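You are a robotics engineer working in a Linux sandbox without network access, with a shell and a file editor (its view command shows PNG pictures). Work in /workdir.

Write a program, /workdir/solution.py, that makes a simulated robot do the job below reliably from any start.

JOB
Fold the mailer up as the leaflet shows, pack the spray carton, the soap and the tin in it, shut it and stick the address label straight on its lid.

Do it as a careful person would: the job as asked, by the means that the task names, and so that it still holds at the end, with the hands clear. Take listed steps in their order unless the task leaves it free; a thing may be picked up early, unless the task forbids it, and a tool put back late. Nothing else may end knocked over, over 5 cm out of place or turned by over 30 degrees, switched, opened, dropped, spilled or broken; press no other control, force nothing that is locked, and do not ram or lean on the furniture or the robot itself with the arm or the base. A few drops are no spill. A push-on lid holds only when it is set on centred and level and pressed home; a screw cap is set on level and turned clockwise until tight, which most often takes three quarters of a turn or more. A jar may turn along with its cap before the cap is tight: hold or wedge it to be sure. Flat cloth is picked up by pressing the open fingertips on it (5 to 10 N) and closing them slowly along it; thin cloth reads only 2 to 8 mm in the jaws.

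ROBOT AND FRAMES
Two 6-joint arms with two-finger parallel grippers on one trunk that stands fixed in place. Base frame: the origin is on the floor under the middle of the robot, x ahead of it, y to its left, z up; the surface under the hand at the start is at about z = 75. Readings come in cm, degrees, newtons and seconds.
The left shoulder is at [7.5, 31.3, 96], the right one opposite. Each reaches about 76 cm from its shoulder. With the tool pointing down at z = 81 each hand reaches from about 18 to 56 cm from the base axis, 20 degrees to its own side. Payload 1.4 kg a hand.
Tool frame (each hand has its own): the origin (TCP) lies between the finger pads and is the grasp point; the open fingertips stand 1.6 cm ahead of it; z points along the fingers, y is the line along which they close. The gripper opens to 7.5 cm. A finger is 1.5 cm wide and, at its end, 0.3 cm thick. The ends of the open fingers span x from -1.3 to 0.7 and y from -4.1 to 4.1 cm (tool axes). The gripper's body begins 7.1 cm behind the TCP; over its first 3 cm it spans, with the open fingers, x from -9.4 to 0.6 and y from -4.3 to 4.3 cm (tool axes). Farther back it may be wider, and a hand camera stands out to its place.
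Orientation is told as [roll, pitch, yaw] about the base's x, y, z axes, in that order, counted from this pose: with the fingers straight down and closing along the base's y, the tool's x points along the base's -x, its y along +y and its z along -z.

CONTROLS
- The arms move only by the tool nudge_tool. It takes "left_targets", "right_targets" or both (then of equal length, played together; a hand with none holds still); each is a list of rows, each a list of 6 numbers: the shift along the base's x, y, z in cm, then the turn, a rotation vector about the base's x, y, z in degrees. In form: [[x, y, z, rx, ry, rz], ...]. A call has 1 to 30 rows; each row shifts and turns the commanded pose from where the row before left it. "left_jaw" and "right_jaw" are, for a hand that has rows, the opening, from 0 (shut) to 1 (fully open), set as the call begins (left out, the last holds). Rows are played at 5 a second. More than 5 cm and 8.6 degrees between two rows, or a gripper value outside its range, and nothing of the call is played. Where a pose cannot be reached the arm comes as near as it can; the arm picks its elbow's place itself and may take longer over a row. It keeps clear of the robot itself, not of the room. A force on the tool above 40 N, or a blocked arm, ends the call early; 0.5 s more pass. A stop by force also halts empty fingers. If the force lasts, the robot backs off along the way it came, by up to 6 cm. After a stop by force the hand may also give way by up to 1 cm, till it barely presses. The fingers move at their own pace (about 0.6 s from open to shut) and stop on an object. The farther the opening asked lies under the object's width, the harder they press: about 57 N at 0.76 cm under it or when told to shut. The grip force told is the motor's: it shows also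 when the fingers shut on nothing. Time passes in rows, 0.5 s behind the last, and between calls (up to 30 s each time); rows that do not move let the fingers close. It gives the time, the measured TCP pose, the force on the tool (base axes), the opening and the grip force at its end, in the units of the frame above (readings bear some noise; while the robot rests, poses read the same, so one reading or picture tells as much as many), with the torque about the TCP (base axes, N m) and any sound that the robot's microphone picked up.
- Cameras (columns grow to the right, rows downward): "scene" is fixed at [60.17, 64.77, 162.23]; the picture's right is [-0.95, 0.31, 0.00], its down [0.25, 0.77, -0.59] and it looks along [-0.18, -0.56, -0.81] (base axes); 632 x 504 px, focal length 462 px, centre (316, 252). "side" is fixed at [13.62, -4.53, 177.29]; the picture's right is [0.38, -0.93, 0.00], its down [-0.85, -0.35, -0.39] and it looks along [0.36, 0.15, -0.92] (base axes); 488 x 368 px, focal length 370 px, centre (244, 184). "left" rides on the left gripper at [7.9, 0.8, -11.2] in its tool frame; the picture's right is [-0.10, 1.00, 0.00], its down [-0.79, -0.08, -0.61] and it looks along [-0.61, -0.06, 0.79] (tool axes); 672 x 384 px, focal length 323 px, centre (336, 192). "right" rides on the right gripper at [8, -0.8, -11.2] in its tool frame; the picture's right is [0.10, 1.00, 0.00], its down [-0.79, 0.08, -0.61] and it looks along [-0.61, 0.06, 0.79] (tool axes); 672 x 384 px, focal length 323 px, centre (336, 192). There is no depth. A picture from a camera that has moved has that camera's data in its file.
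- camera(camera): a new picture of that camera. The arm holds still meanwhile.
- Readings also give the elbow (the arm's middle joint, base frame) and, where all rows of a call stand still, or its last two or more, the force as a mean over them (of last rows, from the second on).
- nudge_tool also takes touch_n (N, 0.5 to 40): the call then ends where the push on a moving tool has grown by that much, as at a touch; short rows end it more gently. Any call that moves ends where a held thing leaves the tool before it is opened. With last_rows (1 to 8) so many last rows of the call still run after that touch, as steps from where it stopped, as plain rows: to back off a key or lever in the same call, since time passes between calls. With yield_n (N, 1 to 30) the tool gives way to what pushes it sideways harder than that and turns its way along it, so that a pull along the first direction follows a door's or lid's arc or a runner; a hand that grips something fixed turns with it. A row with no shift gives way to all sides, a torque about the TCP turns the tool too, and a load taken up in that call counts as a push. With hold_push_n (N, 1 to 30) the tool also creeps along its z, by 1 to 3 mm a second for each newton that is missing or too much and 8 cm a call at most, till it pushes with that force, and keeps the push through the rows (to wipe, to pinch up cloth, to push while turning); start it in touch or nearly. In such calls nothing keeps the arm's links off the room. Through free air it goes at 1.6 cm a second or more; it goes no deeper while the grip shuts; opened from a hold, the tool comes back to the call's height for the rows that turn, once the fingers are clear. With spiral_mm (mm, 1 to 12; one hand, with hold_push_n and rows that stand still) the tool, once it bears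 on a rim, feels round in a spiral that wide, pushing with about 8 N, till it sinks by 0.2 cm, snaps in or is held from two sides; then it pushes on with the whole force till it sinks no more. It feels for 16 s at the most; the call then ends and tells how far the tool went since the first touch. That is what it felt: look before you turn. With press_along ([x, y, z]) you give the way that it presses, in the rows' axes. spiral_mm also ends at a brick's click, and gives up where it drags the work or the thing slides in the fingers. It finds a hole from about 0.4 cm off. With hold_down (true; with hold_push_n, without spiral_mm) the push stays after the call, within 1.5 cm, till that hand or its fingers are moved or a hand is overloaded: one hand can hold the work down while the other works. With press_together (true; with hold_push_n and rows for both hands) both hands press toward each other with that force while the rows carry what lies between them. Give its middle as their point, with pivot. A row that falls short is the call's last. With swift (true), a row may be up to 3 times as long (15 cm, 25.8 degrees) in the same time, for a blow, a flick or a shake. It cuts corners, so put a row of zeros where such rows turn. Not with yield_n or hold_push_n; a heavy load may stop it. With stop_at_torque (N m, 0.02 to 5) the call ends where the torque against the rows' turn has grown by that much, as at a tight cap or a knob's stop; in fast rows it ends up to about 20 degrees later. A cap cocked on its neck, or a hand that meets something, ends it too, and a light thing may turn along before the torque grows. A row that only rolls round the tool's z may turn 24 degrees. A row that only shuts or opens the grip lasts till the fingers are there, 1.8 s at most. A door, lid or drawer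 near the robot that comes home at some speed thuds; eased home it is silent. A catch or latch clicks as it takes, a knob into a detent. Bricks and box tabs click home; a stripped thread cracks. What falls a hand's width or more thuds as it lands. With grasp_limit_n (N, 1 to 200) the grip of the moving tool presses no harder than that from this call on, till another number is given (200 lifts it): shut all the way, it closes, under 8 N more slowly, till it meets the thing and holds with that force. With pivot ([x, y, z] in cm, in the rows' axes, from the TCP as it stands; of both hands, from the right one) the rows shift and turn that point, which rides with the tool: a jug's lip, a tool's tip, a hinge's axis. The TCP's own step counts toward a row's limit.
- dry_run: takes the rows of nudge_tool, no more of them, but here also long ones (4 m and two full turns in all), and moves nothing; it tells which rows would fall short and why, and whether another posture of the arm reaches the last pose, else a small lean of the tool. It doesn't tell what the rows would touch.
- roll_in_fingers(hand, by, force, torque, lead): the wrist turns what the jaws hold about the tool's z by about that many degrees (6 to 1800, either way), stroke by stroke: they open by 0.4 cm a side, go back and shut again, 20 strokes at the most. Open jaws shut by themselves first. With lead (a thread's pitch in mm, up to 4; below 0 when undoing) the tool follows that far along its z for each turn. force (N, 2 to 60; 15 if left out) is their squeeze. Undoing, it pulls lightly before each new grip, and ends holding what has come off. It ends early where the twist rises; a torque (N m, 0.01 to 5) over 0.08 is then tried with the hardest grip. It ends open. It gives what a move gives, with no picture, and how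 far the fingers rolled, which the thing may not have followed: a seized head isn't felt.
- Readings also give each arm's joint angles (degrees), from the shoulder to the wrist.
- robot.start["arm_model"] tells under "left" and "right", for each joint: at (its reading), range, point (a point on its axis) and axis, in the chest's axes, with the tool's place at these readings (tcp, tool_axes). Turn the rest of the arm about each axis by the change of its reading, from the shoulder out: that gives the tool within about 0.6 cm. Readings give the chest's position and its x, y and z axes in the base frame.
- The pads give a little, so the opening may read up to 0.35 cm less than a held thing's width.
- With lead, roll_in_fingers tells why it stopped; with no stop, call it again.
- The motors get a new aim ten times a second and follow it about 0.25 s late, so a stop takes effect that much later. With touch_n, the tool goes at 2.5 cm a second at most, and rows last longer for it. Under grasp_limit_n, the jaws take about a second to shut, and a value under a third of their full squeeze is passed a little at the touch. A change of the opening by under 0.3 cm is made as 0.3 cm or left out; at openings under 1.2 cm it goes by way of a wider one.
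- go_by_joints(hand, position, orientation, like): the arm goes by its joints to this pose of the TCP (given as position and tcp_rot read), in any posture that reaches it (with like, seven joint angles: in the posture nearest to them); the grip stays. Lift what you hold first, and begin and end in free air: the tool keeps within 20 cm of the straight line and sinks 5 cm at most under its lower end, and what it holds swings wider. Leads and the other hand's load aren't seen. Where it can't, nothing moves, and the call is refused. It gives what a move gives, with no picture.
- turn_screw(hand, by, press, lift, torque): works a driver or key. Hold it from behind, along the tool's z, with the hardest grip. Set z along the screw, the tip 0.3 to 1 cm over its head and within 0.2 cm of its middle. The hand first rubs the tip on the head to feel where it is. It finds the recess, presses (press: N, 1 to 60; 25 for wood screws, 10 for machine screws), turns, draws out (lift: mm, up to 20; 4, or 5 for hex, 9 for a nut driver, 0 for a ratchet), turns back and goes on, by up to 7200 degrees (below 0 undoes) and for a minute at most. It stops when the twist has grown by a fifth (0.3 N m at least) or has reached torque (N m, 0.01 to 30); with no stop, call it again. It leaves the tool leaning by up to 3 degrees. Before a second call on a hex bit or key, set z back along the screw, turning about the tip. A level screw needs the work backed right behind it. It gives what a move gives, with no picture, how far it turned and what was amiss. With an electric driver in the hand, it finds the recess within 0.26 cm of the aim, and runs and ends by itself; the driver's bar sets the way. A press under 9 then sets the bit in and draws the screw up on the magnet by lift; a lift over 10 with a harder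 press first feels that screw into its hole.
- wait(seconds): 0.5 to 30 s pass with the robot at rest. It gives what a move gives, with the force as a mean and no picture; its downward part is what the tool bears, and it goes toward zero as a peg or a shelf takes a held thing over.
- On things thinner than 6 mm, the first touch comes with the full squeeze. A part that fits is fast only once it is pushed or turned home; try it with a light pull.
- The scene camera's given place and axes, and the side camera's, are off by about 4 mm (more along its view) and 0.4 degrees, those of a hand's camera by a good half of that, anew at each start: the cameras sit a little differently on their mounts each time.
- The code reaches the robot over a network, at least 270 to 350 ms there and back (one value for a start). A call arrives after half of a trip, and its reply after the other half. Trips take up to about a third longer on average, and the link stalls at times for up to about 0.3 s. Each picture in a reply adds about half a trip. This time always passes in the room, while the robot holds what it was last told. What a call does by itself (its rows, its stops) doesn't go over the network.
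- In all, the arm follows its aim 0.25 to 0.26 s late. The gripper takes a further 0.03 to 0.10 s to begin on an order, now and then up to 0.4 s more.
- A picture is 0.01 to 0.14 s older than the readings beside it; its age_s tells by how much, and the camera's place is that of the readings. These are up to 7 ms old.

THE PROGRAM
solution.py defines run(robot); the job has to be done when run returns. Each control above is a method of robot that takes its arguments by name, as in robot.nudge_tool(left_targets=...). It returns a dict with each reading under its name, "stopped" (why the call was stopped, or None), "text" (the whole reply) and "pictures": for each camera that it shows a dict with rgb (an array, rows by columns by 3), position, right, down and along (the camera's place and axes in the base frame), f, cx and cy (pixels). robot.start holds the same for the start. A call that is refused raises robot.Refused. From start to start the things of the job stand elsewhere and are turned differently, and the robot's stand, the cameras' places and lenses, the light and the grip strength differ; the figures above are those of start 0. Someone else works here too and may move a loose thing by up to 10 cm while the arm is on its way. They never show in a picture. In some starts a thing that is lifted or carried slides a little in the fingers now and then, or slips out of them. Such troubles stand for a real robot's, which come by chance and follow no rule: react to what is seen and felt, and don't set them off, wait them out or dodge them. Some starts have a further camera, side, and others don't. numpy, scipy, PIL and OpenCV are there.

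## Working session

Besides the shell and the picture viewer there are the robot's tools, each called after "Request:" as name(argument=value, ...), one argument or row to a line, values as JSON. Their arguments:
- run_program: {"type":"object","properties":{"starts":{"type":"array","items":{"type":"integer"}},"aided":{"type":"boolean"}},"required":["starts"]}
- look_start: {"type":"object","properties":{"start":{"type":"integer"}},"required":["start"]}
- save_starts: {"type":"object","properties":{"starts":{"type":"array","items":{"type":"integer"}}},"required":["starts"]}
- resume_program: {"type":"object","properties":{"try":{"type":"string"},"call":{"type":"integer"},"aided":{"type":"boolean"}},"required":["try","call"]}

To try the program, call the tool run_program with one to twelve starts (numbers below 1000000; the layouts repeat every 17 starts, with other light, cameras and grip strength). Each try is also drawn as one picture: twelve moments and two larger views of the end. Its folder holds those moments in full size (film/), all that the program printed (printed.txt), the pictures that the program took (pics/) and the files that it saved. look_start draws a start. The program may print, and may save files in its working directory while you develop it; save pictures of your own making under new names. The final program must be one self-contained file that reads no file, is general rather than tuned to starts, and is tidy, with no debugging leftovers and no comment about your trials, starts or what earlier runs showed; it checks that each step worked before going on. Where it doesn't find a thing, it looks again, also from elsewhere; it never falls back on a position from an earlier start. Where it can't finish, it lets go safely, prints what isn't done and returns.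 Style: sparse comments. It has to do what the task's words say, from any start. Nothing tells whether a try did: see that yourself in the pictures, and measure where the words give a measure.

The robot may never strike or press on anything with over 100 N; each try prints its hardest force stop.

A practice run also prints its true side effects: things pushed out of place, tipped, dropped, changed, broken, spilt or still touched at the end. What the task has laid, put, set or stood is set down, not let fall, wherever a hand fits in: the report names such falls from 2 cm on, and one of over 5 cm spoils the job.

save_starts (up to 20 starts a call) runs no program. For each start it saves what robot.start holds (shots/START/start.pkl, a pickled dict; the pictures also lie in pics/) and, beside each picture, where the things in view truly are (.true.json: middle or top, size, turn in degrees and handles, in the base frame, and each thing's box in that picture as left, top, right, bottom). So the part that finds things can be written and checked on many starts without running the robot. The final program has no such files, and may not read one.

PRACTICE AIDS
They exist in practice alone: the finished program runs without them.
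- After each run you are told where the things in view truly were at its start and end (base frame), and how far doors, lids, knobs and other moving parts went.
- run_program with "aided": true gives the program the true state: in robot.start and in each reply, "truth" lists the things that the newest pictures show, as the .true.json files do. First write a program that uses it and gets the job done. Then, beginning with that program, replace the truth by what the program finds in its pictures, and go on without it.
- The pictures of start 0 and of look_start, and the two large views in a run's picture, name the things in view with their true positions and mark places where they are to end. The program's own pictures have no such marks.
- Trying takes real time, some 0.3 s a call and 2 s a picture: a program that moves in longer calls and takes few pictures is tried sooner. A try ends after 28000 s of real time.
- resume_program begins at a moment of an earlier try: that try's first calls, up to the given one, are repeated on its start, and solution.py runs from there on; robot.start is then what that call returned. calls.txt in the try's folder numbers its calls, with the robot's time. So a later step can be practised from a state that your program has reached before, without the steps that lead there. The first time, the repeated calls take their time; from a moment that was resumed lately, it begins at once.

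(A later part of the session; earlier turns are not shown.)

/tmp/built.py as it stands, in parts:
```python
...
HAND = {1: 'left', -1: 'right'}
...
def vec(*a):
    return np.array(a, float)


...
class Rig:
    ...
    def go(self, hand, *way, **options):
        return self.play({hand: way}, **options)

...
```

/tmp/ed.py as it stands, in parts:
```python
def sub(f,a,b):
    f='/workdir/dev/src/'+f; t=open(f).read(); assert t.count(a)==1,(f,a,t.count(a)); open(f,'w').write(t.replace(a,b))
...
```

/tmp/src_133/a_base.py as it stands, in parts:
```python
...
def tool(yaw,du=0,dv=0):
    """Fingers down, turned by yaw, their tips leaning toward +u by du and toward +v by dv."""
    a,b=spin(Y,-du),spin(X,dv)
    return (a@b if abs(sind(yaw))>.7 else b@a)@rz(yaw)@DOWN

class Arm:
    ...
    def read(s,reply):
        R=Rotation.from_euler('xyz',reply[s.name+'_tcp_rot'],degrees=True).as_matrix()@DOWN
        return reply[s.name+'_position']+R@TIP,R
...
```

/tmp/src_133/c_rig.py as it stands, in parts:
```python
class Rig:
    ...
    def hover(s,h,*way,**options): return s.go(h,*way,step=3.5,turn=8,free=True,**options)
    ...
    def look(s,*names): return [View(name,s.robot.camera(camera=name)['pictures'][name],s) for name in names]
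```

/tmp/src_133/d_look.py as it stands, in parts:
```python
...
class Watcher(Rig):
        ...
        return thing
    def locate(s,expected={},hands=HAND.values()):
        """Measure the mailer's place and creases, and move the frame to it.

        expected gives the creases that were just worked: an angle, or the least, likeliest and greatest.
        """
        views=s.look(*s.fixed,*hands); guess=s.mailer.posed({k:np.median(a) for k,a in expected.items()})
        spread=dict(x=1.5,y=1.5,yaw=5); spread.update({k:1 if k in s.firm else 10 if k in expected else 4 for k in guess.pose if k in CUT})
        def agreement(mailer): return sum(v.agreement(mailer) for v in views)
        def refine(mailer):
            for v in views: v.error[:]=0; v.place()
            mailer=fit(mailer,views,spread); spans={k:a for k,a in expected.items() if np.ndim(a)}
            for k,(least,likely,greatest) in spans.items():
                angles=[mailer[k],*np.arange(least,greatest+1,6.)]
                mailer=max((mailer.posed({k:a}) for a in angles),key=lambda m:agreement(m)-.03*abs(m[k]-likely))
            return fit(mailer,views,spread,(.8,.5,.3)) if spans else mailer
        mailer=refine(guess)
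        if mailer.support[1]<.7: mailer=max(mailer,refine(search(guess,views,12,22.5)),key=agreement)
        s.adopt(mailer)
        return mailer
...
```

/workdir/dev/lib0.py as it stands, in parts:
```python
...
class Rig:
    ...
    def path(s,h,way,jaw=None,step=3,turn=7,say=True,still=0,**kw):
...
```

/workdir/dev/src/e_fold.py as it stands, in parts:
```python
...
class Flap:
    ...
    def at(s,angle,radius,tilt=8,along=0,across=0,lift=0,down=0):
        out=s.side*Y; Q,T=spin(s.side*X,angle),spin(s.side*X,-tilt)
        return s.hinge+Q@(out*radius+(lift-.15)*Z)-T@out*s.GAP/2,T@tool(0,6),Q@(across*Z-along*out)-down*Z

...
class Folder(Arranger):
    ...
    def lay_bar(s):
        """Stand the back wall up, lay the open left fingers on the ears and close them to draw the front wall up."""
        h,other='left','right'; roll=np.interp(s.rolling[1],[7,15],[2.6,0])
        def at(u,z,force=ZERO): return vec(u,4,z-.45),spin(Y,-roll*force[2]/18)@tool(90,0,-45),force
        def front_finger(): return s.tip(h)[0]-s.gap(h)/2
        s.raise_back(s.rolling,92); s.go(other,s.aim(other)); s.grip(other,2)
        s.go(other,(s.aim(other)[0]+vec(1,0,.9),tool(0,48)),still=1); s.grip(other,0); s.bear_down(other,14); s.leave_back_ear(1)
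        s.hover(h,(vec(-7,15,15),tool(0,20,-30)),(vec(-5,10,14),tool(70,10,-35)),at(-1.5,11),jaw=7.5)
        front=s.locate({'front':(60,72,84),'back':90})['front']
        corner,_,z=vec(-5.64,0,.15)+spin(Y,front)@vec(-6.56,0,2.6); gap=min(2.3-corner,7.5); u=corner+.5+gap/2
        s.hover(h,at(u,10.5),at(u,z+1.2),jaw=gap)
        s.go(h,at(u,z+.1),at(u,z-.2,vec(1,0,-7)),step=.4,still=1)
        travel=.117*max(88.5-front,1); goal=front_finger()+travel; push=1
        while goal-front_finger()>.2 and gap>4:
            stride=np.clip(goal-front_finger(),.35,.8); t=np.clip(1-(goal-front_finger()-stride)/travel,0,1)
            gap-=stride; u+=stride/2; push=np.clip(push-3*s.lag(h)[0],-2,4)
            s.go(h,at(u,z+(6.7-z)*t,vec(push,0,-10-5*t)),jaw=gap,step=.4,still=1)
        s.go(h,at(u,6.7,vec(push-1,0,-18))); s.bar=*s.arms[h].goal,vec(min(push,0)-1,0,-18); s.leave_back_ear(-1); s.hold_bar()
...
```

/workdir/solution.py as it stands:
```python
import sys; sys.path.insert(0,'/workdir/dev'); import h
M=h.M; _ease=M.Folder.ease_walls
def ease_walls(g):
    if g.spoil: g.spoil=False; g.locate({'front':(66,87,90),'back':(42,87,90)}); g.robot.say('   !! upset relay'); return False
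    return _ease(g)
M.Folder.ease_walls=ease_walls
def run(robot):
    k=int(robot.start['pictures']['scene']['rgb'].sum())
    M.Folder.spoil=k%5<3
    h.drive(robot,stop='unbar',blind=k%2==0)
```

Request:
run_program(
  starts=[317,352,350,343,344,340,354,356],
  aided=true,
)

```text
start 317: the program ran to its end; ended at 627 s after 355 calls; force stops 0; side effects: order box right side is still touched; order box right inner is still touched; order box left front ear is still touched; order box left back ear is still touched; picture: runs/134_start317/film.png
truly, at the start (base frame, cm): mailer middle [29.4, 13.2, 75.1], turned -113.0 degrees; spray carton middle [47.5, 42.4, 75.9], turned -138.0 degrees; mailer inside top [29.7, 13.1, 75.3], turned -113.0 degrees; soap middle [23.1, -21.0, 75.8], turned -171.0 degrees; tin middle [49.0, 27.4, 75.8], turned -150.0 degrees; address label middle [37.8, -31.2, 82.5], turned -90.0 degrees; mailer right wall top middle [22.6, -2.4, 75.1], turned to 0.0 degrees (shut 90.0, open 0.0); mailer right outer wall middle [24.1, 1.0, 75.1], turned to -0.0 degrees (shut 90.0, open 0.0); mailer right back ear middle [32.8, -1.3, 75.1], turned to 0.0 degrees (shut 90.0, open 0.0); mailer right inner wall middle [21.1, -5.8, 75.1], turned to 0.0 degrees (shut 90.0, open 0.0); mailer right front ear middle [16.4, 5.8, 75.1], turned to -0.0 degrees (shut 90.0, open 0.0); mailer right lid wing middle [41.4, -4.3, 75.1], turned to 0.0 degrees (shut 90.0, open 0.0); mailer back wall middle [37.7, 9.6, 75.1], turned to -0.0 degrees (shut 90.0, open 0.0); mailer left outer wall middle [34.7, 25.4, 75.1], turned to -0.0 degrees (shut 90.0, open 0.0); mailer left wall top middle [36.2, 28.9, 75.1], turned to 0.0 degrees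 (shut 90.0, open 0.0); mailer left front ear middle [25.9, 27.8, 75.1], turned to -0.0 degrees (shut 90.0, open 0.0)
truly, at the end (base frame, cm): mailer middle [39.7, 14.6, 75.1], turned -90.0 degrees; spray carton middle [53.1, 44.2, 75.9], turned -138.0 degrees; mailer inside top [40.1, 14.6, 75.3], turned -90.0 degrees; tin middle [55.6, 34.6, 75.8], turned -145.0 degrees; address label middle [37.8, -31.2, 82.5], turned -90.0 degrees; mailer right outer wall middle [39.7, 4.7, 78.6], turned to 89.6 degrees (shut 90.0, open 0.0); mailer right inner wall middle [39.7, 5.4, 78.7], turned to 90.2 degrees (shut 90.0, open 0.0); mailer right back ear middle [43.0, 5.1, 78.6], turned to 89.5 degrees (shut 90.0, open 0.0); mailer right wall top middle [39.7, 5.1, 82.1], turned to 90.2 degrees (shut 90.0, open 0.0); mailer right front ear middle [36.4, 5.1, 78.6], turned to 89.5 degrees (shut 90.0, open 0.0); mailer left front ear middle [36.4, 23.7, 78.6], turned to 99.8 degrees (shut 90.0, open 0.0); mailer left back ear middle [43.1, 23.9, 78.6], turned to 93.3 degrees (shut 90.0, open 0.0); mailer front wall middle [33.9, 14.6, 78.6], turned to 86.7 degrees (shut 90.0, open 0.0); mailer back wall middle [45.6, 14.6, 78.6], turned to 86.8 degrees (shut 90.0, open 0.0); mailer lid middle [46.1, 14.6, 87.5], turned to 0.1 degrees (shut 90.0, open 0.0); mailer left lid wing middle [46.2, 25.8, 87.5], turned to -1.2 degrees (shut 90.0, open 0.0)
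truly, parts that move: mailer right wall top turns from 90 (shut) to 0 (open) degrees: 0 at the start, 0 to 98.6 on the way, 90.2 at the end; mailer right outer wall turns from 90 (shut) to 0 (open) degrees: -0 at the start, -0.2 to 90.6 on the way, 89.6 at the end; mailer right back ear turns from 90 (shut) to 0 (open) degrees: 0 at the start, -0.1 to 172 on the way, 89.5 at the end; mailer right inner wall turns from 90 (shut) to 0 (open) degrees: 0 at the start, 0 to 111.1 on the way, 90.2 at the end; mailer right front ear turns from 90 (shut) to 0 (open) degrees: -0 at the start, -2 to 172 on the way, 89.5 at the end; mailer right lid wing turns from 90 (shut) to 0 (open) degrees: 0 at the start, 0 to 0.1 on the way, -0 at the end; mailer back wall turns from 90 (shut) to 0 (open) degrees: -0 at the start, -0 to 92.5 on the way, 86.8 at the end; mailer left outer wall turns from 90 (shut) to 0 (open) degrees: -0 at the start, -0.1 to 2.1 on the way, 0.4 at the end

start 352: the program ran to its end; ended at 528 s after 295 calls; force stops 0; side effects: order box right side is still touched; order box right inner is still touched; order box left front ear is still touched; order box left back ear is still touched; order box right roll is still touched; picture: runs/134_start352/film.png
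truly, at the start (base frame, cm): mailer middle [28.2, 0.6, 75.1], turned -75.0 degrees; spray carton middle [36.5, 25.9, 75.9], turned -23.0 degrees; mailer inside top [28.6, 0.7, 75.3], turned -75.0 degrees; soap middle [49.7, -15.4, 75.8], turned 119.0 degrees; tin middle [35.9, 42.2, 75.8], turned 61.0 degrees; address label middle [35.2, -30.3, 82.5], turned -102.0 degrees; mailer front wall middle [19.4, -1.8, 75.1], turned to 0.0 degrees (shut 90.0, open 0.0); mailer right outer wall middle [31.6, -12.3, 75.1], turned to -0.0 degrees (shut 90.0, open 0.0); mailer right front ear middle [22.6, -13.3, 75.1], turned to -0.0 degrees (shut 90.0, open 0.0); mailer right wall top middle [32.6, -15.9, 75.1], turned to 0.0 degrees (shut 90.0, open 0.0); mailer back wall middle [37.0, 2.9, 75.1], turned to -0.0 degrees (shut 90.0, open 0.0); mailer right back ear middle [39.9, -8.7, 75.1], turned to 0.0 degrees (shut 90.0, open 0.0); mailer right inner wall middle [33.5, -19.5, 75.1], turned to 0.0 degrees (shut 90.0, open 0.0); mailer left back ear middle [33.7, 14.5, 75.1], turned to 0.0 degrees (shut 90.0, open 0.0); mailer left outer wall middle [24.8, 13.4, 75.1], turned to -0.0 degrees (shut 90.0, open 0.0); mailer left wall top middle [23.8, 17.1, 75.1], turned to 0.0 degrees (shut 90.0, open 0.0)
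truly, at the end (base frame, cm): mailer middle [40.9, 16.0, 75.1], turned -88.0 degrees; spray carton middle [47.8, 45.3, 75.9], turned 4.0 degrees; mailer inside top [41.3, 16.0, 75.3], turned -88.0 degrees; soap middle [53.9, -17.7, 75.8], turned 115.0 degrees; tin middle [35.6, 45.8, 75.8], turned 67.0 degrees; address label middle [35.2, -30.3, 82.5], turned -102.0 degrees; mailer right outer wall middle [41.2, 6.2, 78.6], turned to 89.6 degrees (shut 90.0, open 0.0); mailer right inner wall middle [41.2, 6.8, 78.6], turned to 89.5 degrees (shut 90.0, open 0.0); mailer right wall top middle [41.2, 6.5, 82.0], turned to 90.9 degrees (shut 90.0, open 0.0); mailer right front ear middle [37.9, 6.4, 78.6], turned to 89.5 degrees (shut 90.0, open 0.0); mailer left front ear middle [37.1, 24.4, 78.6], turned to 113.8 degrees (shut 90.0, open 0.0); mailer left back ear middle [43.9, 25.2, 78.5], turned to 99.3 degrees (shut 90.0, open 0.0); mailer front wall middle [35.1, 15.8, 78.6], turned to 87.1 degrees (shut 90.0, open 0.0); mailer back wall middle [46.7, 16.2, 78.6], turned to 88.3 degrees (shut 90.0, open 0.0); mailer lid middle [47.0, 16.2, 87.5], turned to -0.8 degrees (shut 90.0, open 0.0); mailer left lid wing middle [46.6, 27.5, 87.5], turned to -1.0 degrees (shut 90.0, open 0.0)
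truly, parts that move: mailer front wall turns from 90 (shut) to 0 (open) degrees: 0 at the start, 0 to 135.7 on the way, 87.1 at the end; mailer right outer wall turns from 90 (shut) to 0 (open) degrees: -0 at the start, -0 to 90.4 on the way, 89.6 at the end; mailer right front ear turns from 90 (shut) to 0 (open) degrees: -0 at the start, -2.4 to 172 on the way, 89.5 at the end; mailer right wall top turns from 90 (shut) to 0 (open) degrees: 0 at the start, 0 to 90.9 on the way, 90.9 at the end; mailer back wall turns from 90 (shut) to 0 (open) degrees: -0 at the start, -0.1 to 92.4 on the way, 88.3 at the end; mailer right back ear turns from 90 (shut) to 0 (open) degrees: 0 at the start, -0.1 to 172 on the way, 89.5 at the end; mailer right inner wall turns from 90 (shut) to 0 (open) degrees: 0 at the start, 0 to 110.5 on the way, 89.5 at the end; mailer left back ear turns from 90 (shut) to 0 (open) degrees: 0 at the start, -0.1 to 172 on the way, 99.3 at the end

start 350: the program ran to its end; ended at 719 s after 430 calls; force stops 0; side effects: order box right side is still touched; order box right inner is still touched; order box left front ear is still touched; order box left back ear is still touched; picture: runs/134_start350/film.png
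truly, at the start (base frame, cm): mailer middle [29.0, 2.5, 75.1], turned -112.0 degrees; spray carton middle [53.5, 31.6, 75.9], turned 167.0 degrees; mailer inside top [29.3, 2.4, 75.3], turned -112.0 degrees; soap middle [21.7, -29.3, 75.8], turned 73.0 degrees; tin middle [26.9, 31.8, 75.8], turned 62.0 degrees; address label middle [36.8, -28.7, 82.5], turned -71.0 degrees; mailer left wall top middle [35.4, 18.3, 75.1], turned to 0.0 degrees (shut 90.0, open 0.0); mailer left inner wall middle [36.8, 21.8, 75.1], turned to 0.0 degrees (shut 90.0, open 0.0); mailer left outer wall middle [34.0, 14.8, 75.1], turned to -0.0 degrees (shut 90.0, open 0.0); mailer left front ear middle [25.2, 17.0, 75.1], turned to -0.0 degrees (shut 90.0, open 0.0); mailer left back ear middle [41.8, 10.2, 75.1], turned to 0.0 degrees (shut 90.0, open 0.0); mailer right back ear middle [32.7, -12.0, 75.1], turned to 0.0 degrees (shut 90.0, open 0.0); mailer right outer wall middle [23.9, -9.8, 75.1], turned to -0.0 degrees (shut 90.0, open 0.0); mailer right inner wall middle [21.1, -16.7, 75.1], turned to 0.0 degrees (shut 90.0, open 0.0); mailer right lid wing middle [41.4, -14.7, 75.1], turned to 0.0 degrees (shut 90.0, open 0.0); label feeder middle [40.8, -27.3, 78.7], turned -71.0 degrees
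truly, at the end (base frame, cm): mailer middle [41.1, 17.7, 75.1], turned -88.0 degrees; spray carton middle [56.5, 33.0, 75.9], turned 168.0 degrees; mailer inside top [41.5, 17.7, 75.3], turned -88.0 degrees; soap middle [29.6, -40.4, 75.8], turned 43.0 degrees; tin middle [30.9, 44.5, 75.8], turned 85.0 degrees; address label middle [36.8, -28.7, 82.5], turned -71.0 degrees; mailer right outer wall middle [41.4, 7.8, 78.6], turned to 89.6 degrees (shut 90.0, open 0.0); mailer right inner wall middle [41.4, 8.5, 78.6], turned to 89.8 degrees (shut 90.0, open 0.0); mailer right back ear middle [44.7, 8.2, 78.6], turned to 89.5 degrees (shut 90.0, open 0.0); mailer right wall top middle [41.4, 8.2, 82.0], turned to 90.7 degrees (shut 90.0, open 0.0); mailer right front ear middle [38.2, 8.1, 78.5], turned to 89.5 degrees (shut 90.0, open 0.0); mailer left back ear middle [44.2, 27.3, 78.6], turned to 89.4 degrees (shut 90.0, open 0.0); mailer left front ear middle [37.7, 27.0, 78.5], turned to 91.0 degrees (shut 90.0, open 0.0); mailer back wall middle [47.0, 17.8, 78.6], turned to 86.7 degrees (shut 90.0, open 0.0); mailer front wall middle [35.4, 17.5, 78.6], turned to 88.5 degrees (shut 90.0, open 0.0); mailer lid middle [47.5, 17.8, 87.5], turned to -0.3 degrees (shut 90.0, open 0.0)
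truly, parts that move: mailer left wall top turns from 90 (shut) to 0 (open) degrees: 0 at the start, 0 to 13.7 on the way, 1.5 at the end; mailer left inner wall turns from 90 (shut) to 0 (open) degrees: 0 at the start, 0 to 47.6 on the way, 21.1 at the end; mailer left outer wall turns from 90 (shut) to 0 (open) degrees: -0 at the start, -0.1 to 2.3 on the way, 0.2 at the end; mailer left front ear turns from 90 (shut) to 0 (open) degrees: -0 at the start, -1.7 to 172 on the way, 91 at the end; mailer left back ear turns from 90 (shut) to 0 (open) degrees: 0 at the start, -0.1 to 172 on the way, 89.4 at the end; mailer right back ear turns from 90 (shut) to 0 (open) degrees: 0 at the start, -0.1 to 172 on the way, 89.5 at the end; mailer right outer wall turns from 90 (shut) to 0 (open) degrees: -0 at the start, -0.1 to 90.7 on the way, 89.6 at the end; mailer right inner wall turns from 90 (shut) to 0 (open) degrees: 0 at the start, -0.1 to 110.7 on the way, 89.8 at the end

start 343: the program ran to its end; ended at 499 s after 276 calls; force stops 0; side effects: order box right side is still touched; order box right inner is still touched; order box left front ear is still touched; order box left back ear is still touched; picture: runs/134_start343/film.png
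truly, at the start (base frame, cm): mailer middle [40.2, 9.2, 75.1], turned -89.0 degrees; spray carton middle [42.0, 47.9, 75.9], turned -150.0 degrees; mailer inside top [40.6, 9.3, 75.3], turned -89.0 degrees; soap middle [31.4, -19.2, 75.8], turned 57.0 degrees; tin middle [29.3, 31.5, 75.8], turned 24.0 degrees; address label middle [54.8, -23.6, 82.5], turned -67.0 degrees; mailer right front ear middle [31.5, -3.0, 75.1], turned to -0.0 degrees (shut 90.0, open 0.0); mailer right wall top middle [40.6, -7.8, 75.1], turned to 0.0 degrees (shut 90.0, open 0.0); mailer right outer wall middle [40.5, -4.0, 75.1], turned to -0.0 degrees (shut 90.0, open 0.0); mailer right inner wall middle [40.6, -11.6, 75.1], turned to 0.0 degrees (shut 90.0, open 0.0); mailer front wall middle [31.1, 9.0, 75.1], turned to 0.0 degrees (shut 90.0, open 0.0); mailer left front ear middle [30.9, 21.1, 75.1], turned to -0.0 degrees (shut 90.0, open 0.0); mailer left wall top middle [39.8, 26.3, 75.1], turned to 0.0 degrees (shut 90.0, open 0.0); mailer left outer wall middle [39.9, 22.5, 75.1], turned to -0.0 degrees (shut 90.0, open 0.0); mailer left inner wall middle [39.7, 30.1, 75.1], turned to 0.0 degrees (shut 90.0, open 0.0); mailer right back ear middle [49.4, -2.6, 75.1], turned to 0.0 degrees (shut 90.0, open 0.0)
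truly, at the end (base frame, cm): mailer middle [41.4, 7.9, 75.1], turned -89.0 degrees; spray carton middle [42.0, 47.9, 75.9], turned -150.0 degrees; mailer inside top [41.8, 7.9, 75.3], turned -89.0 degrees; soap middle [31.0, -24.6, 75.8], turned 48.0 degrees; tin middle [30.4, 40.4, 75.8], turned 43.0 degrees; address label middle [54.8, -23.6, 82.5], turned -67.0 degrees; mailer right outer wall middle [41.7, -2.0, 78.6], turned to 89.6 degrees (shut 90.0, open 0.0); mailer right inner wall middle [41.6, -1.3, 78.6], turned to 89.9 degrees (shut 90.0, open 0.0); mailer right back ear middle [44.8, -1.6, 78.5], turned to 89.5 degrees (shut 90.0, open 0.0); mailer right wall top middle [41.7, -1.7, 82.0], turned to 90.5 degrees (shut 90.0, open 0.0); mailer right front ear middle [38.3, -1.7, 78.6], turned to 89.5 degrees (shut 90.0, open 0.0); mailer left front ear middle [37.9, 17.2, 78.6], turned to 92.5 degrees (shut 90.0, open 0.0); mailer left back ear middle [44.4, 17.7, 78.5], turned to 84.6 degrees (shut 90.0, open 0.0); mailer front wall middle [35.6, 7.7, 78.6], turned to 86.7 degrees (shut 90.0, open 0.0); mailer back wall middle [47.1, 8.0, 78.6], turned to 89.1 degrees (shut 90.0, open 0.0); mailer lid middle [47.3, 8.0, 87.5], turned to -0.3 degrees (shut 90.0, open 0.0)
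truly, parts that move: mailer right front ear turns from 90 (shut) to 0 (open) degrees: -0 at the start, -5.3 to 172 on the way, 89.5 at the end; mailer right wall top turns from 90 (shut) to 0 (open) degrees: 0 at the start, 0 to 90.5 on the way, 90.5 at the end; mailer right outer wall turns from 90 (shut) to 0 (open) degrees: -0 at the start, -0 to 90.4 on the way, 89.6 at the end; mailer right inner wall turns from 90 (shut) to 0 (open) degrees: 0 at the start, 0 to 102.8 on the way, 89.9 at the end; mailer front wall turns from 90 (shut) to 0 (open) degrees: 0 at the start, 0 to 137.6 on the way, 86.7 at the end; mailer left front ear turns from 90 (shut) to 0 (open) degrees: -0 at the start, -5.3 to 172 on the way, 92.5 at the end; mailer left wall top turns from 90 (shut) to 0 (open) degrees: 0 at the start, 0 to 13.9 on the way, 1.2 at the end; mailer left outer wall turns from 90 (shut) to 0 (open) degrees: -0 at the start, -0 to 2 on the way, 0.2 at the end

start 344: the program ran to its end; ended at 544 s after 286 calls; force stops 0; side effects: order box right side is still touched; order box right inner is still touched; order box left front ear is still touched; order box left back ear is still touched; picture: runs/134_start344/film.png
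truly, at the start (base frame, cm): mailer middle [32.6, 6.7, 75.1], turned -93.0 degrees; spray carton middle [48.4, 46.3, 75.9], turned 73.0 degrees; mailer inside top [33.0, 6.7, 75.3], turned -93.0 degrees; soap middle [35.4, -27.4, 75.8], turned -124.0 degrees; tin middle [64.2, 22.0, 75.8], turned 35.0 degrees; address label middle [48.5, -22.6, 82.5], turned -122.0 degrees; mailer left outer wall middle [33.3, 20.0, 75.1], turned to -0.0 degrees (shut 90.0, open 0.0); mailer left wall top middle [33.5, 23.8, 75.1], turned to 0.0 degrees (shut 90.0, open 0.0); mailer left inner wall middle [33.7, 27.5, 75.1], turned to 0.0 degrees (shut 90.0, open 0.0); mailer left back ear middle [42.2, 18.2, 75.1], turned to 0.0 degrees (shut 90.0, open 0.0); mailer left front ear middle [24.3, 19.2, 75.1], turned to -0.0 degrees (shut 90.0, open 0.0); mailer back wall middle [41.7, 6.2, 75.1], turned to -0.0 degrees (shut 90.0, open 0.0); mailer right front ear middle [23.0, -4.8, 75.1], turned to -0.0 degrees (shut 90.0, open 0.0); mailer front wall middle [23.5, 7.2, 75.1], turned to -0.0 degrees (shut 90.0, open 0.0); mailer right wall top middle [31.6, -10.3, 75.1], turned to 0.0 degrees (shut 90.0, open 0.0); mailer right outer wall middle [31.8, -6.6, 75.1], turned to -0.0 degrees (shut 90.0, open 0.0)
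truly, at the end (base frame, cm): mailer middle [41.1, 18.1, 75.1], turned -89.0 degrees; spray carton middle [53.7, 45.6, 75.9], turned 71.0 degrees; mailer inside top [41.5, 18.1, 75.3], turned -89.0 degrees; soap middle [31.8, -28.1, 75.8], turned -124.0 degrees; tin middle [54.9, 34.3, 75.8], turned 48.0 degrees; address label middle [48.5, -22.6, 82.5], turned -122.0 degrees; mailer right outer wall middle [41.4, 8.2, 78.6], turned to 89.8 degrees (shut 90.0, open 0.0); mailer right inner wall middle [41.3, 8.9, 78.6], turned to 88.8 degrees (shut 90.0, open 0.0); mailer right wall top middle [41.4, 8.6, 82.0], turned to 91.7 degrees (shut 90.0, open 0.0); mailer right front ear middle [38.2, 8.5, 78.5], turned to 89.5 degrees (shut 90.0, open 0.0); mailer left front ear middle [37.6, 26.7, 78.5], turned to 107.9 degrees (shut 90.0, open 0.0); mailer left back ear middle [44.1, 27.3, 78.5], turned to 96.8 degrees (shut 90.0, open 0.0); mailer front wall middle [35.4, 18.0, 78.6], turned to 88.9 degrees (shut 90.0, open 0.0); mailer back wall middle [46.8, 18.2, 78.6], turned to 89.8 degrees (shut 90.0, open 0.0); mailer lid middle [46.9, 18.2, 87.5], turned to -1.0 degrees (shut 90.0, open 0.0); mailer left lid wing middle [46.7, 29.5, 87.5], turned to -1.4 degrees (shut 90.0, open 0.0)
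truly, parts that move: mailer left outer wall turns from 90 (shut) to 0 (open) degrees: -0 at the start, -0 to 2.2 on the way, 0.1 at the end; mailer left wall top turns from 90 (shut) to 0 (open) degrees: 0 at the start, 0 to 14.2 on the way, 1.6 at the end; mailer left inner wall turns from 90 (shut) to 0 (open) degrees: 0 at the start, 0 to 47.4 on the way, 20.9 at the end; mailer left back ear turns from 90 (shut) to 0 (open) degrees: 0 at the start, 0 to 172 on the way, 96.8 at the end; mailer left front ear turns from 90 (shut) to 0 (open) degrees: -0 at the start, -2.5 to 172 on the way, 107.9 at the end; mailer back wall turns from 90 (shut) to 0 (open) degrees: -0 at the start, -0 to 92.4 on the way, 89.8 at the end; mailer right front ear turns from 90 (shut) to 0 (open) degrees: -0 at the start, -2.5 to 172 on the way, 89.5 at the end; mailer front wall turns from 90 (shut) to 0 (open) degrees: -0 at the start, -0 to 135.8 on the way, 88.9 at the end

start 340: the program ran to its end; ended at 516 s after 297 calls; force stops 0; side effects: order box right side is still touched; order box right inner is still touched; order box left front ear is still touched; order box left back ear is still touched; picture: runs/134_start340/film.png
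truly, at the start (base frame, cm): mailer middle [40.9, 7.9, 75.1], turned -83.0 degrees; spray carton middle [49.9, 41.5, 75.9], turned 58.0 degrees; mailer inside top [41.3, 7.9, 75.3], turned -83.0 degrees; soap middle [39.6, -22.9, 75.8], turned -104.0 degrees; tin middle [52.5, 30.7, 75.8], turned 67.0 degrees; address label middle [61.0, -28.2, 82.5], turned -57.0 degrees; mailer right front ear middle [33.5, -5.2, 75.1], turned to -0.0 degrees (shut 90.0, open 0.0); mailer left front ear middle [30.5, 18.7, 75.1], turned to -0.0 degrees (shut 90.0, open 0.0); mailer front wall middle [31.9, 6.7, 75.1], turned to 0.0 degrees (shut 90.0, open 0.0); mailer right outer wall middle [42.5, -5.3, 75.1], turned to -0.0 degrees (shut 90.0, open 0.0); mailer left outer wall middle [39.2, 21.1, 75.1], turned to -0.0 degrees (shut 90.0, open 0.0); mailer right wall top middle [43.0, -9.1, 75.1], turned to 0.0 degrees (shut 90.0, open 0.0); mailer left wall top middle [38.7, 24.8, 75.1], turned to 0.0 degrees (shut 90.0, open 0.0); mailer right inner wall middle [43.5, -12.8, 75.1], turned to 0.0 degrees (shut 90.0, open 0.0); mailer left inner wall middle [38.2, 28.5, 75.1], turned to 0.0 degrees (shut 90.0, open 0.0); mailer left back ear middle [48.2, 20.9, 75.1], turned to 0.0 degrees (shut 90.0, open 0.0)
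truly, at the end (base frame, cm): mailer middle [41.0, 2.7, 75.1], turned -89.0 degrees; spray carton middle [49.9, 41.5, 75.9], turned 58.0 degrees; mailer inside top [41.4, 2.7, 75.3], turned -89.0 degrees; soap middle [37.1, -32.1, 75.8], turned -117.0 degrees; tin middle [52.5, 30.7, 75.8], turned 67.0 degrees; address label middle [61.0, -28.2, 82.5], turned -57.0 degrees; mailer right outer wall middle [41.1, -7.1, 78.6], turned to 89.9 degrees (shut 90.0, open 0.0); mailer right inner wall middle [41.1, -6.5, 78.6], turned to 89.6 degrees (shut 90.0, open 0.0); mailer right wall top middle [41.1, -6.8, 82.0], turned to 90.8 degrees (shut 90.0, open 0.0); mailer right front ear middle [37.8, -6.8, 78.6], turned to 89.5 degrees (shut 90.0, open 0.0); mailer left front ear middle [37.6, 11.9, 78.6], turned to 95.0 degrees (shut 90.0, open 0.0); mailer left back ear middle [44.2, 12.3, 78.5], turned to 88.7 degrees (shut 90.0, open 0.0); mailer front wall middle [35.2, 2.6, 78.6], turned to 86.9 degrees (shut 90.0, open 0.0); mailer back wall middle [46.8, 2.8, 78.6], turned to 88.1 degrees (shut 90.0, open 0.0); mailer left lid wing middle [47.0, 14.0, 87.5], turned to -1.0 degrees (shut 90.0, open 0.0); mailer lid middle [47.1, 2.8, 87.5], turned to -0.3 degrees (shut 90.0, open 0.0)
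truly, parts that move: mailer right front ear turns from 90 (shut) to 0 (open) degrees: -0 at the start, -1.7 to 172 on the way, 89.5 at the end; mailer left front ear turns from 90 (shut) to 0 (open) degrees: -0 at the start, -0.9 to 172 on the way, 95 at the end; mailer front wall turns from 90 (shut) to 0 (open) degrees: 0 at the start, 0 to 134.8 on the way, 86.9 at the end; mailer right outer wall turns from 90 (shut) to 0 (open) degrees: -0 at the start, -0.2 to 90.4 on the way, 89.9 at the end; mailer left outer wall turns from 90 (shut) to 0 (open) degrees: -0 at the start, -0.2 to 2.1 on the way, 0.1 at the end; mailer right wall top turns from 90 (shut) to 0 (open) degrees: 0 at the start, 0 to 97 on the way, 90.8 at the end; mailer left wall top turns from 90 (shut) to 0 (open) degrees: 0 at the start, 0 to 15.5 on the way, 1.2 at the end; mailer right inner wall turns from 90 (shut) to 0 (open) degrees: 0 at the start, 0 to 106.3 on the way, 89.6 at the end

start 354: the program ran to its end; ended at 582 s after 365 calls; force stops 0; side effects: order box right side is still touched; order box right inner is still touched; order box left front ear is still touched; order box left back ear is still touched; picture: runs/134_start354/film.png
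truly, at the start (base frame, cm): mailer middle [37.9, 2.0, 75.1], turned -112.0 degrees; spray carton middle [50.5, 34.7, 75.9], turned 80.0 degrees; mailer inside top [38.3, 1.8, 75.3], turned -112.0 degrees; soap middle [38.9, -32.3, 75.8], turned 63.0 degrees; tin middle [60.3, 27.9, 75.8], turned -60.0 degrees; address label middle [54.1, -31.6, 82.5], turned -74.0 degrees; mailer left front ear middle [34.1, 16.5, 75.1], turned to -0.0 degrees (shut 90.0, open 0.0); mailer front wall middle [29.5, 5.4, 75.1], turned to 0.0 degrees (shut 90.0, open 0.0); mailer left outer wall middle [42.9, 14.3, 75.1], turned to -0.0 degrees (shut 90.0, open 0.0); mailer left wall top middle [44.3, 17.8, 75.1], turned to 0.0 degrees (shut 90.0, open 0.0); mailer left inner wall middle [45.7, 21.3, 75.1], turned to 0.0 degrees (shut 90.0, open 0.0); mailer right front ear middle [25.2, -5.8, 75.1], turned to -0.0 degrees (shut 90.0, open 0.0); mailer left back ear middle [50.7, 9.8, 75.1], turned to 0.0 degrees (shut 90.0, open 0.0); mailer back wall middle [46.4, -1.4, 75.1], turned to -0.0 degrees (shut 90.0, open 0.0); mailer right outer wall middle [33.0, -10.4, 75.1], turned to -0.0 degrees (shut 90.0, open 0.0); mailer right wall top middle [31.6, -13.9, 75.1], turned to 0.0 degrees (shut 90.0, open 0.0)
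truly, at the end (base frame, cm): mailer middle [41.5, 2.5, 75.1], turned -88.0 degrees; spray carton middle [50.5, 34.7, 75.9], turned 80.0 degrees; mailer inside top [41.9, 2.5, 75.3], turned -88.0 degrees; soap middle [38.9, -32.3, 75.8], turned 63.0 degrees; tin middle [55.8, 25.7, 75.8], turned -62.0 degrees; address label middle [54.1, -31.6, 82.5], turned -74.0 degrees; mailer right outer wall middle [41.8, -7.4, 78.6], turned to 89.7 degrees (shut 90.0, open 0.0); mailer right inner wall middle [41.8, -6.7, 78.6], turned to 90.0 degrees (shut 90.0, open 0.0); mailer right wall top middle [41.8, -7.0, 82.0], turned to 90.4 degrees (shut 90.0, open 0.0); mailer right front ear middle [38.5, -7.1, 78.5], turned to 89.5 degrees (shut 90.0, open 0.0); mailer left back ear middle [44.6, 12.2, 78.6], turned to 86.1 degrees (shut 90.0, open 0.0); mailer left front ear middle [38.0, 11.9, 78.5], turned to 89.4 degrees (shut 90.0, open 0.0); mailer back wall middle [47.4, 2.6, 78.6], turned to 85.9 degrees (shut 90.0, open 0.0); mailer front wall middle [35.8, 2.3, 78.6], turned to 88.5 degrees (shut 90.0, open 0.0); mailer lid middle [48.1, 2.6, 87.5], turned to -0.2 degrees (shut 90.0, open 0.0); mailer left lid wing middle [47.8, 13.9, 87.5], turned to -1.3 degrees (shut 90.0, open 0.0)
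truly, parts that move: mailer left front ear turns from 90 (shut) to 0 (open) degrees: -0 at the start, -1 to 172 on the way, 89.4 at the end; mailer front wall turns from 90 (shut) to 0 (open) degrees: 0 at the start, 0 to 134.8 on the way, 88.5 at the end; mailer left outer wall turns from 90 (shut) to 0 (open) degrees: -0 at the start, -0 to 2.2 on the way, 0.1 at the end; mailer left wall top turns from 90 (shut) to 0 (open) degrees: 0 at the start, -0.1 to 12.7 on the way, -0.1 at the end; mailer left inner wall turns from 90 (shut) to 0 (open) degrees: 0 at the start, 0 to 49 on the way, 21.4 at the end; mailer right front ear turns from 90 (shut) to 0 (open) degrees: -0 at the start, -1.6 to 172 on the way, 89.5 at the end; mailer left back ear turns from 90 (shut) to 0 (open) degrees: 0 at the start, 0 to 172 on the way, 86.1 at the end; mailer back wall turns from 90 (shut) to 0 (open) degrees: -0 at the start, -0 to 92.4 on the way, 85.9 at the end

start 356: the program ran to its end; ended at 492 s after 299 calls; force stops 0; side effects: order box right side is still touched; order box right inner is still touched; order box left front ear is still touched; order box left back ear is still touched; picture: runs/134_start356/film.png
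truly, at the start (base frame, cm): mailer middle [36.9, 9.1, 75.1], turned -91.0 degrees; spray carton middle [30.1, 49.3, 75.9], turned 126.0 degrees; mailer inside top [37.3, 9.0, 75.3], turned -91.0 degrees; soap middle [45.5, -19.0, 75.8], turned -72.0 degrees; tin middle [46.0, 37.8, 75.8], turned 163.0 degrees; address label middle [56.8, -15.0, 82.5], turned -106.0 degrees; mailer right front ear middle [27.9, -2.9, 75.1], turned to -0.0 degrees (shut 90.0, open 0.0); mailer right outer wall middle [36.8, -4.2, 75.1], turned to -0.0 degrees (shut 90.0, open 0.0); mailer right wall top middle [36.8, -8.0, 75.1], turned to 0.0 degrees (shut 90.0, open 0.0); mailer left front ear middle [28.1, 21.1, 75.1], turned to -0.0 degrees (shut 90.0, open 0.0); mailer left outer wall middle [37.0, 22.4, 75.1], turned to -0.0 degrees (shut 90.0, open 0.0); mailer left wall top middle [37.1, 26.1, 75.1], turned to 0.0 degrees (shut 90.0, open 0.0); mailer front wall middle [27.9, 9.1, 75.1], turned to 0.0 degrees (shut 90.0, open 0.0); mailer right inner wall middle [36.7, -11.8, 75.1], turned to 0.0 degrees (shut 90.0, open 0.0); mailer left inner wall middle [37.1, 29.9, 75.1], turned to 0.0 degrees (shut 90.0, open 0.0); mailer left back ear middle [46.0, 21.0, 75.1], turned to 0.0 degrees (shut 90.0, open 0.0)
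truly, at the end (base frame, cm): mailer middle [41.0, 11.6, 75.1], turned -90.0 degrees; spray carton middle [30.1, 49.3, 75.9], turned 126.0 degrees; mailer inside top [41.4, 11.6, 75.3], turned -90.0 degrees; soap middle [44.0, -25.5, 75.8], turned -80.0 degrees; tin middle [47.6, 41.1, 75.8], turned 166.0 degrees; address label middle [56.8, -15.0, 82.5], turned -106.0 degrees; mailer right outer wall middle [41.0, 1.7, 78.6], turned to 89.6 degrees (shut 90.0, open 0.0); mailer right inner wall middle [41.0, 2.4, 78.6], turned to 89.9 degrees (shut 90.0, open 0.0); mailer right wall top middle [41.0, 2.0, 82.0], turned to 90.5 degrees (shut 90.0, open 0.0); mailer right front ear middle [37.7, 2.0, 78.6], turned to 89.5 degrees (shut 90.0, open 0.0); mailer left front ear middle [37.6, 20.8, 78.6], turned to 96.3 degrees (shut 90.0, open 0.0); mailer left back ear middle [44.3, 21.1, 78.6], turned to 88.3 degrees (shut 90.0, open 0.0); mailer front wall middle [35.2, 11.5, 78.6], turned to 86.9 degrees (shut 90.0, open 0.0); mailer back wall middle [46.8, 11.6, 78.6], turned to 87.1 degrees (shut 90.0, open 0.0); mailer lid middle [47.3, 11.6, 87.5], turned to 0.1 degrees (shut 90.0, open 0.0); mailer left lid wing middle [47.3, 22.8, 87.5], turned to -1.3 degrees (shut 90.0, open 0.0)
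truly, parts that move: mailer right front ear turns from 90 (shut) to 0 (open) degrees: -0 at the start, -1.6 to 172 on the way, 89.5 at the end; mailer right outer wall turns from 90 (shut) to 0 (open) degrees: -0 at the start, -0 to 90.4 on the way, 89.6 at the end; mailer right wall top turns from 90 (shut) to 0 (open) degrees: 0 at the start, 0 to 98.5 on the way, 90.5 at the end; mailer left front ear turns from 90 (shut) to 0 (open) degrees: -0 at the start, -1.6 to 172 on the way, 96.3 at the end; mailer left outer wall turns from 90 (shut) to 0 (open) degrees: -0 at the start, -0.2 to 2 on the way, 0.1 at the end; mailer left wall top turns from 90 (shut) to 0 (open) degrees: 0 at the start, 0 to 11.5 on the way, 0.2 at the end; mailer front wall turns from 90 (shut) to 0 (open) degrees: 0 at the start, 0 to 135.2 on the way, 86.9 at the end; mailer right inner wall turns from 90 (shut) to 0 (open) degrees: 0 at the start, 0 to 110.1 on the way, 89.9 at the end
```

```bash
cd /workdir; for d in runs/134_*; do echo $d; awk '/== insist bar_walls/{f=1} f' $d/o.txt | grep -E '\| F |L149 at|upset|== (roll|seat|end|EXC|let)' | sed -E 's/.*\| F //; s/.*L149 at.*\] /L149 /' | cut -c1-50 | tr '\n' ';' | cut -c1-1100; echo; done; grep -c 'let go' runs/134_*/o.txt
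```

```text
runs/134_start317
L149 369 0.72 rfear:89/103 lfear:87/103 lbear:95/8;91.2/90.8 B 88.2/89.3;   !! upset relay;72.1/80.8 B 45.4/89.3;== let go call 278 | back=89 front=81 lbear=94 lwi;72.0/80.8 B 45.7/89.3;66.1/80.8 B 46.0/89.3;80.3/80.8 B 87.0/88.8;91.7/91.2 B 88.4/89.4;88.6/88.2 B 86.2/86.8;== roll_wall -1 call 333 t 583 | back=87 front=88 ;== seat_wall -1 call 344 t 609 | lbear=92 rfear=91;== end call 355 t 626 real 910 | rinn=90 rtop=90 @;

runs/134_start340
L149 596 0.97 ;89.6/88.7 B 90.9/92.0;85.9/85.1 B 88.5/89.1;== roll_wall -1 call 278 t 475 | back=89 front=85 ;== seat_wall -1 call 289 t 502 | rfear=90 rinn=65 ;== end call 297 t 516 real 769 | lfear=95 rinn=90 ;

runs/134_start343
L149 300 0.96 lfear:94/103;88.5/88.1 B 91.4/92.2;85.6/85.2 B 89.3/89.6;== roll_wall -1 call 257 t 458 | back=90 front=85 ;== seat_wall -1 call 268 t 484 | rfear=89 rinn=66 ;== end call 276 t 498 real 772 | lfear=92 rinn=90 ;

runs/134_start344
L149 265 0.66 lfear:95/104 rfear:86/103 rbear:95/8;92.4/92.0 B 85.3/86.1;89.6/89.3 B 87.7/88.7;== roll_wall -1 call 267 t 502 | back=89 front=89 ;== seat_wall -1 call 278 t 529 | lbear=94 rbear=92;== end call 286 t 544 real 782 | lbear=97 rbear=90;

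runs/134_start350
L149 472 0.92 lfear:76/103 lbear:95/89 rfear:90/10;87.1/86.8 B 89.7/90.7;   !! upset relay;73.8/80.7 B 45.5/90.8;== let go call 343 | back=91 front=81 lbear=90 lfe;73.9/80.7 B 45.2/90.8;80.9/80.7 B 45.6/90.8;80.5/80.2 B 88.5/90.1;91.4/90.9 B 89.2/90.3;88.8/88.4 B 85.6/86.0;== roll_wall -1 call 403 t 664 | back=86 front=88 ;== seat_wall -1 call 414 t 690 | rfear=90 rinn=66 ;== end call 430 t 719 real 1011 | rinn=90 rtop=91 ;

runs/134_start352
L149 284 0.91 lbear:95/90;87.4/87.3 B 89.5/89.9;85.9/85.8 B 88.9/89.2;== roll_wall -1 call 276 t 488 | back=89 front=86 ;== seat_wall -1 call 287 t 514 | lbear=95 rfear=90;== end call 295 t 528 real 806 | lbear=99 lfear=11;

runs/134_start354
L149 449 0.93 lfear:94/103;90.2/89.6 B 90.9/91.6;   !! upset relay;80.2/80.4 B 44.3/91.8;== let go call 285 | back=92 front=80 lfear=99 @40;80.0/80.4 B 44.5/91.8;80.2/80.4 B 44.6/44.6;80.9/79.8 B 90.5/91.4;91.8/91.1 B 90.9/91.6;88.4/87.8 B 85.5/85.6;== roll_wall -1 call 346 t 543 | back=86 front=88 ;== seat_wall -1 call 357 t 568 | rfear=89 rinn=66 ;== end call 365 t 582 real 911 | lfear=89 rinn=90 ;

runs/134_start356
L149 478 0.96 lfear:74/103 lbear:95/90;89.7/89.0 B 90.4/91.4;86.5/85.8 B 88.5/89.0;== roll_wall -1 call 280 t 452 | back=89 front=86 ;== seat_wall -1 call 291 t 477 | rfear=90 rinn=64 ;== end call 299 t 492 real 774 | back=87 lfear=96 ;

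runs/134_start317/o.txt:1
runs/134_start340/o.txt:0
runs/134_start343/o.txt:0
runs/134_start344/o.txt:0
runs/134_start350/o.txt:1
runs/134_start352/o.txt:0
runs/134_start354/o.txt:1
runs/134_start356/o.txt:0
```

```bash
cd /workdir; grep -H 'L149 at' runs/134_*/o.txt | cut -c10-170; awk '/== insist bar_walls/{f=1} f' runs/134_start344/o.txt | sed -n '24,46p' | cut -c1-150; python3 dev/build.py /workdir/solution.py; wc -l solution.py; cp solution.py /tmp/sol_135.py; cp -r dev/src /tmp/src_135
```

```text
start317/o.txt:  @254 L149 at [40.9 15.2  2. ] err [1.  0.4 2. ] 369 0.72 rfear:89/103 lfear:87/103 lbear:95/88
start317/o.txt:  @316 L149 at [40.  14.9 -1. ] err [ 0.5  0.3 -0. ] 352 0.96 rfear:85/103 lfear:87/104 | F 80.3/80.8 B 87.0/88.8
start340/o.txt:  @258 L149 at [40.7  3.1 -0. ] err [ 0.   0.3 -0. ] 596 0.97 
start343/o.txt:  @238 L149 at [40.6  7.9  0.3] err [-0.5 -0.  -0.7] 300 0.96 lfear:94/103
start344/o.txt:  @247 L149 at [40.5 18.  -0.4] err [-0.4  0.1 -0.4] 265 0.66 lfear:95/104 rfear:86/103 rbear:95/89
start350/o.txt:  @316 L149 at [40.9 17.9  0.2] err [-0.4  0.   0.2] 472 0.92 lfear:76/103 lbear:95/89 rfear:90/103
start350/o.txt:  @384 L149 at [40.5 17.7  0.4] err [-0.5  0.   0.4] 510 0.94 lfear:74/97 rfear:90/103 | F 80.5/80.2 B 88.5/90.1
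start352/o.txt:  @258 L149 at [40.4 16.3  0.6] err [-0.2  0.4 -0.4] 284 0.91 lbear:95/90
start354/o.txt:  @258 L149 at [40.7  2.9  0.3] err [-0.1  0.3  0.3] 449 0.93 lfear:94/103
start354/o.txt:  @326 L149 at [41.   2.8  0.9] err [-0.1  0.2 -0.1] 454 0.89  | F 80.9/79.8 B 90.5/91.4
start356/o.txt:  @259 L149 at [40.4 12.  -0.7] err [-0.3  0.3  0.3] 478 0.96 lfear:74/103 lbear:95/90
#235 L128 r [ 2.3 -9.4  4.4] e [-0.4  0.1 -0.5] F [5 4 4] g 0.21 | 
#236 L146 r [ 2.3 -9.4  4.4] e [-0.4  0.1 -0.5] F [ 0  0 -2] g 0.21 | @=(40.9, 17.9, 0, 0)
#237 grip r 1.99 0.0 
#238 L147 r [ 3.3 -9.4  5.3] e [0.2 0.  0.4] F [-4 -4  2] g 1.99 | 
#239 grip r 0.21 58.2 back=90
#240 L147 r [ 3.3 -9.4  5.3] e [-0.1  0.1  0.1] F [ 1  1 15] g 0.21 | 
#241 L123 l [2.3 9.4 4.4] e [-1.  -0.  -0.8] F [-1  1  0] g 0.21 | rbear=90
#242 grip l 3.5 0.0 
#243 L124 l [ 0.3 16.4 13.4] e [-0.3 -0.2 -0.3] F [-4 -2 -2] g 3.5 | lid=-1
#244 L148 l [-1.5  4.  10.6] e [-0.1 -0.  -0.1] F [-5 -2  0] g 7.49 | back=91 lwin=-2 rbear=89
  @247 L149 at [40.5 18.  -0.4] err [-0.4  0.1 -0.4] 265 0.66 lfear:95/104 rfear:86/103 rbear:95/89
#248 L151 l [-1.1  4.   8. ] e [ 0.   0.2 -0. ] F [ 0 -1  2] g 7.49 | 
#249 L152 l [-1.1  4.   6.6] e [-0.1  0.   0.3] F [ 0  0 12] g 7.49 | front=70 lfear=108
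#250 L157 l [-0.7  4.   6.6] e [-0.2  0.1  0.1] F [-1  0 13] g 6.68 | front=76 lfear=110
#251 L157 l [-0.3  4.   6.4] e [ 0.3 -0.1  0. ] F [-3 -2 15] g 5.84 | front=87 lbear=91
#252 L158 l [-0.3  4.   6.3] e [0.3 0.  0. ] F [ 2  1 21] g 5.84 | front=88
#253 L123 r [ 4.3 -9.4  5.3] e [0.1 0.2 0.3] F [-3 -3  3] g 0.21 | 
#254 grip r 3.5 0.1 back=87 front=91 lbear=92 lfear=109
#255 L124 r [  2.3 -16.4  14.3] e [ 0.1 -0.1  0.4] F [-5 -2 -2] g 3.5 | back=86 front=92
#256 L160 l [-0.3  4.   6.3] e [ 0.7 -0.   0. ] F [ 0  0 20] g 5.84 | 
#257 L176 r [ -0.5 -13.   14. ] e [ 0.   0.  -0.1] F [-6 -7 -1] g 0.0 | 
  @260 L185 at [40.6 18.2 -0.2] err [-0.3  0.3 -0.2] 325 0.81 lfear:95/109 rfear:85/103 rbear:94/89 | F 92.4/92.0 B 85.3/86.1
#261 L160 l [-0.5  3.8  6.3] e [0.7 0.  0. ] F [ 2 -1 20] g 5.84 | 
2164 lines
2168 solution.py
```

```bash
cd /workdir; for d in runs/134_*; do echo -n "${d:10} "; grep -E '^\s+@[0-9]+ L(109|116|149|185) at' $d/o.txt | tail -n +3| sed -E 's/.* (L[0-9]+) at.*err (\[[^]]*\]).*/\1\2/' | tr -s ' ' | tr '\n' ' ' | cut -c1-230; echo; done
```

```text
tart317 L109[0.4 0.5 0.6] L116[0.5 0.4 0.7] L149[1. 0.4 2. ] L116[0.5 0.5 0.6] L149[ 0.5 0.3 -0. ] L185[0.5 0.5 0.1] L185[0.5 0.5 0.1] 

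tart340 L109[ 0.1 0.4 -0.3] L116[ 0.1 0.3 -0.3] L149[ 0. 0.3 -0. ] L185[ 0.1 0.4 -0. ] L185[ 0.1 0.3 -0.1] 

tart343 L109[-0.4 0.1 -0.4] L116[-0.3 0.1 -0.4] L149[-0.5 -0. -0.7] L185[-0.4 0.2 -0.6] L185[-0.4 0.2 -0.5] 

tart344 L109[-0.4 0.1 0.1] L116[-0.3 0.1 0.1] L149[-0.4 0.1 -0.4] L185[-0.3 0.3 -0.2] L185[-0.3 0.3 -0.3] 

tart350 L109[-0.4 0.1 -0.3] L116[-0.4 0.1 -0.5] L149[-0.4 0. 0.2] L116[-0.4 0.1 -0. ] L149[-0.5 0. 0.4] L185[-0.4 0.2 0.5] L185[-0.4 0.2 0.5] 

tart352 L109[-0. 0.3 -0. ] L116[ 0. 0.3 -0. ] L149[-0.2 0.4 -0.4] L185[-0. 0.4 -0.1] L185[-0. 0.5 -0.2] 

tart354 L109[-0. 0.3 -0.4] L116[ 0. 0.2 -0.3] L149[-0.1 0.3 0.3] L116[-0.1 0.3 0.1] L149[-0.1 0.2 -0.1] L185[-0.1 0.3 0.4] L185[-0.1 0.3 0.4] 

tart356 L109[-0.3 0.4 0.4] L116[-0.2 0.5 0.3] L149[-0.3 0.3 0.3] L185[-0.3 0.4 0.3] L185[-0.3 0.4 0.2] 
```

```bash
cd /workdir; python3 - <<'E'
import sys; sys.path.insert(0,'/tmp')
from ed import sub
sub('e_fold.py',"""        s.hover(h,(vec(-7,15,15),tool(0,20,-30)),(vec(-5,10,14),tool(70,10,-35)),at(-1.5,11),jaw=7.5)
        front=s.locate({'front':(60,72,84),'back':90})['front']
""","""        s.go(h,(vec(-7,15,15),tool(0,20,-30)),jaw=7.5,step=3,turn=8); overview=s.look(h)
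        s.hover(h,(vec(-5,10,14),tool(70,10,-35)),at(-1.5,11))
        front=s.locate({'front':(60,72,84),'back':90},earlier=overview)['front']
""")
sub('d_look.py',"def locate(s,expected={},hands=HAND.values()):","def locate(s,expected={},hands=HAND.values(),earlier=()):")
sub('d_look.py',"views=s.look(*s.fixed,*hands); guess","views=[*s.look(*s.fixed,*hands),*earlier]; guess")
E
python3 dev/build.py /workdir/solution.py; grep -n "overview\|earlier" solution.py; python3 -c "
import ast;ast.parse(open('/workdir/solution.py').read())"; python3 -m pyflakes solution.py 2>&1 | head; cp solution.py /tmp/sol_135.py; rm -rf /tmp/src_135; cp -r dev/src /tmp/src_135
```

```text
2165 lines
997:    def locate(self, expected={}, hands=HAND.values(), earlier=()):
1002:        views = [*self.look(*self.fixed, *hands), *earlier]
1573:        overview = self.look(hand)
1575:        front = self.locate({'front': (60, 72, 84), 'back': 90}, earlier=overview)['front']
python3.13: No module named pyflakes
```

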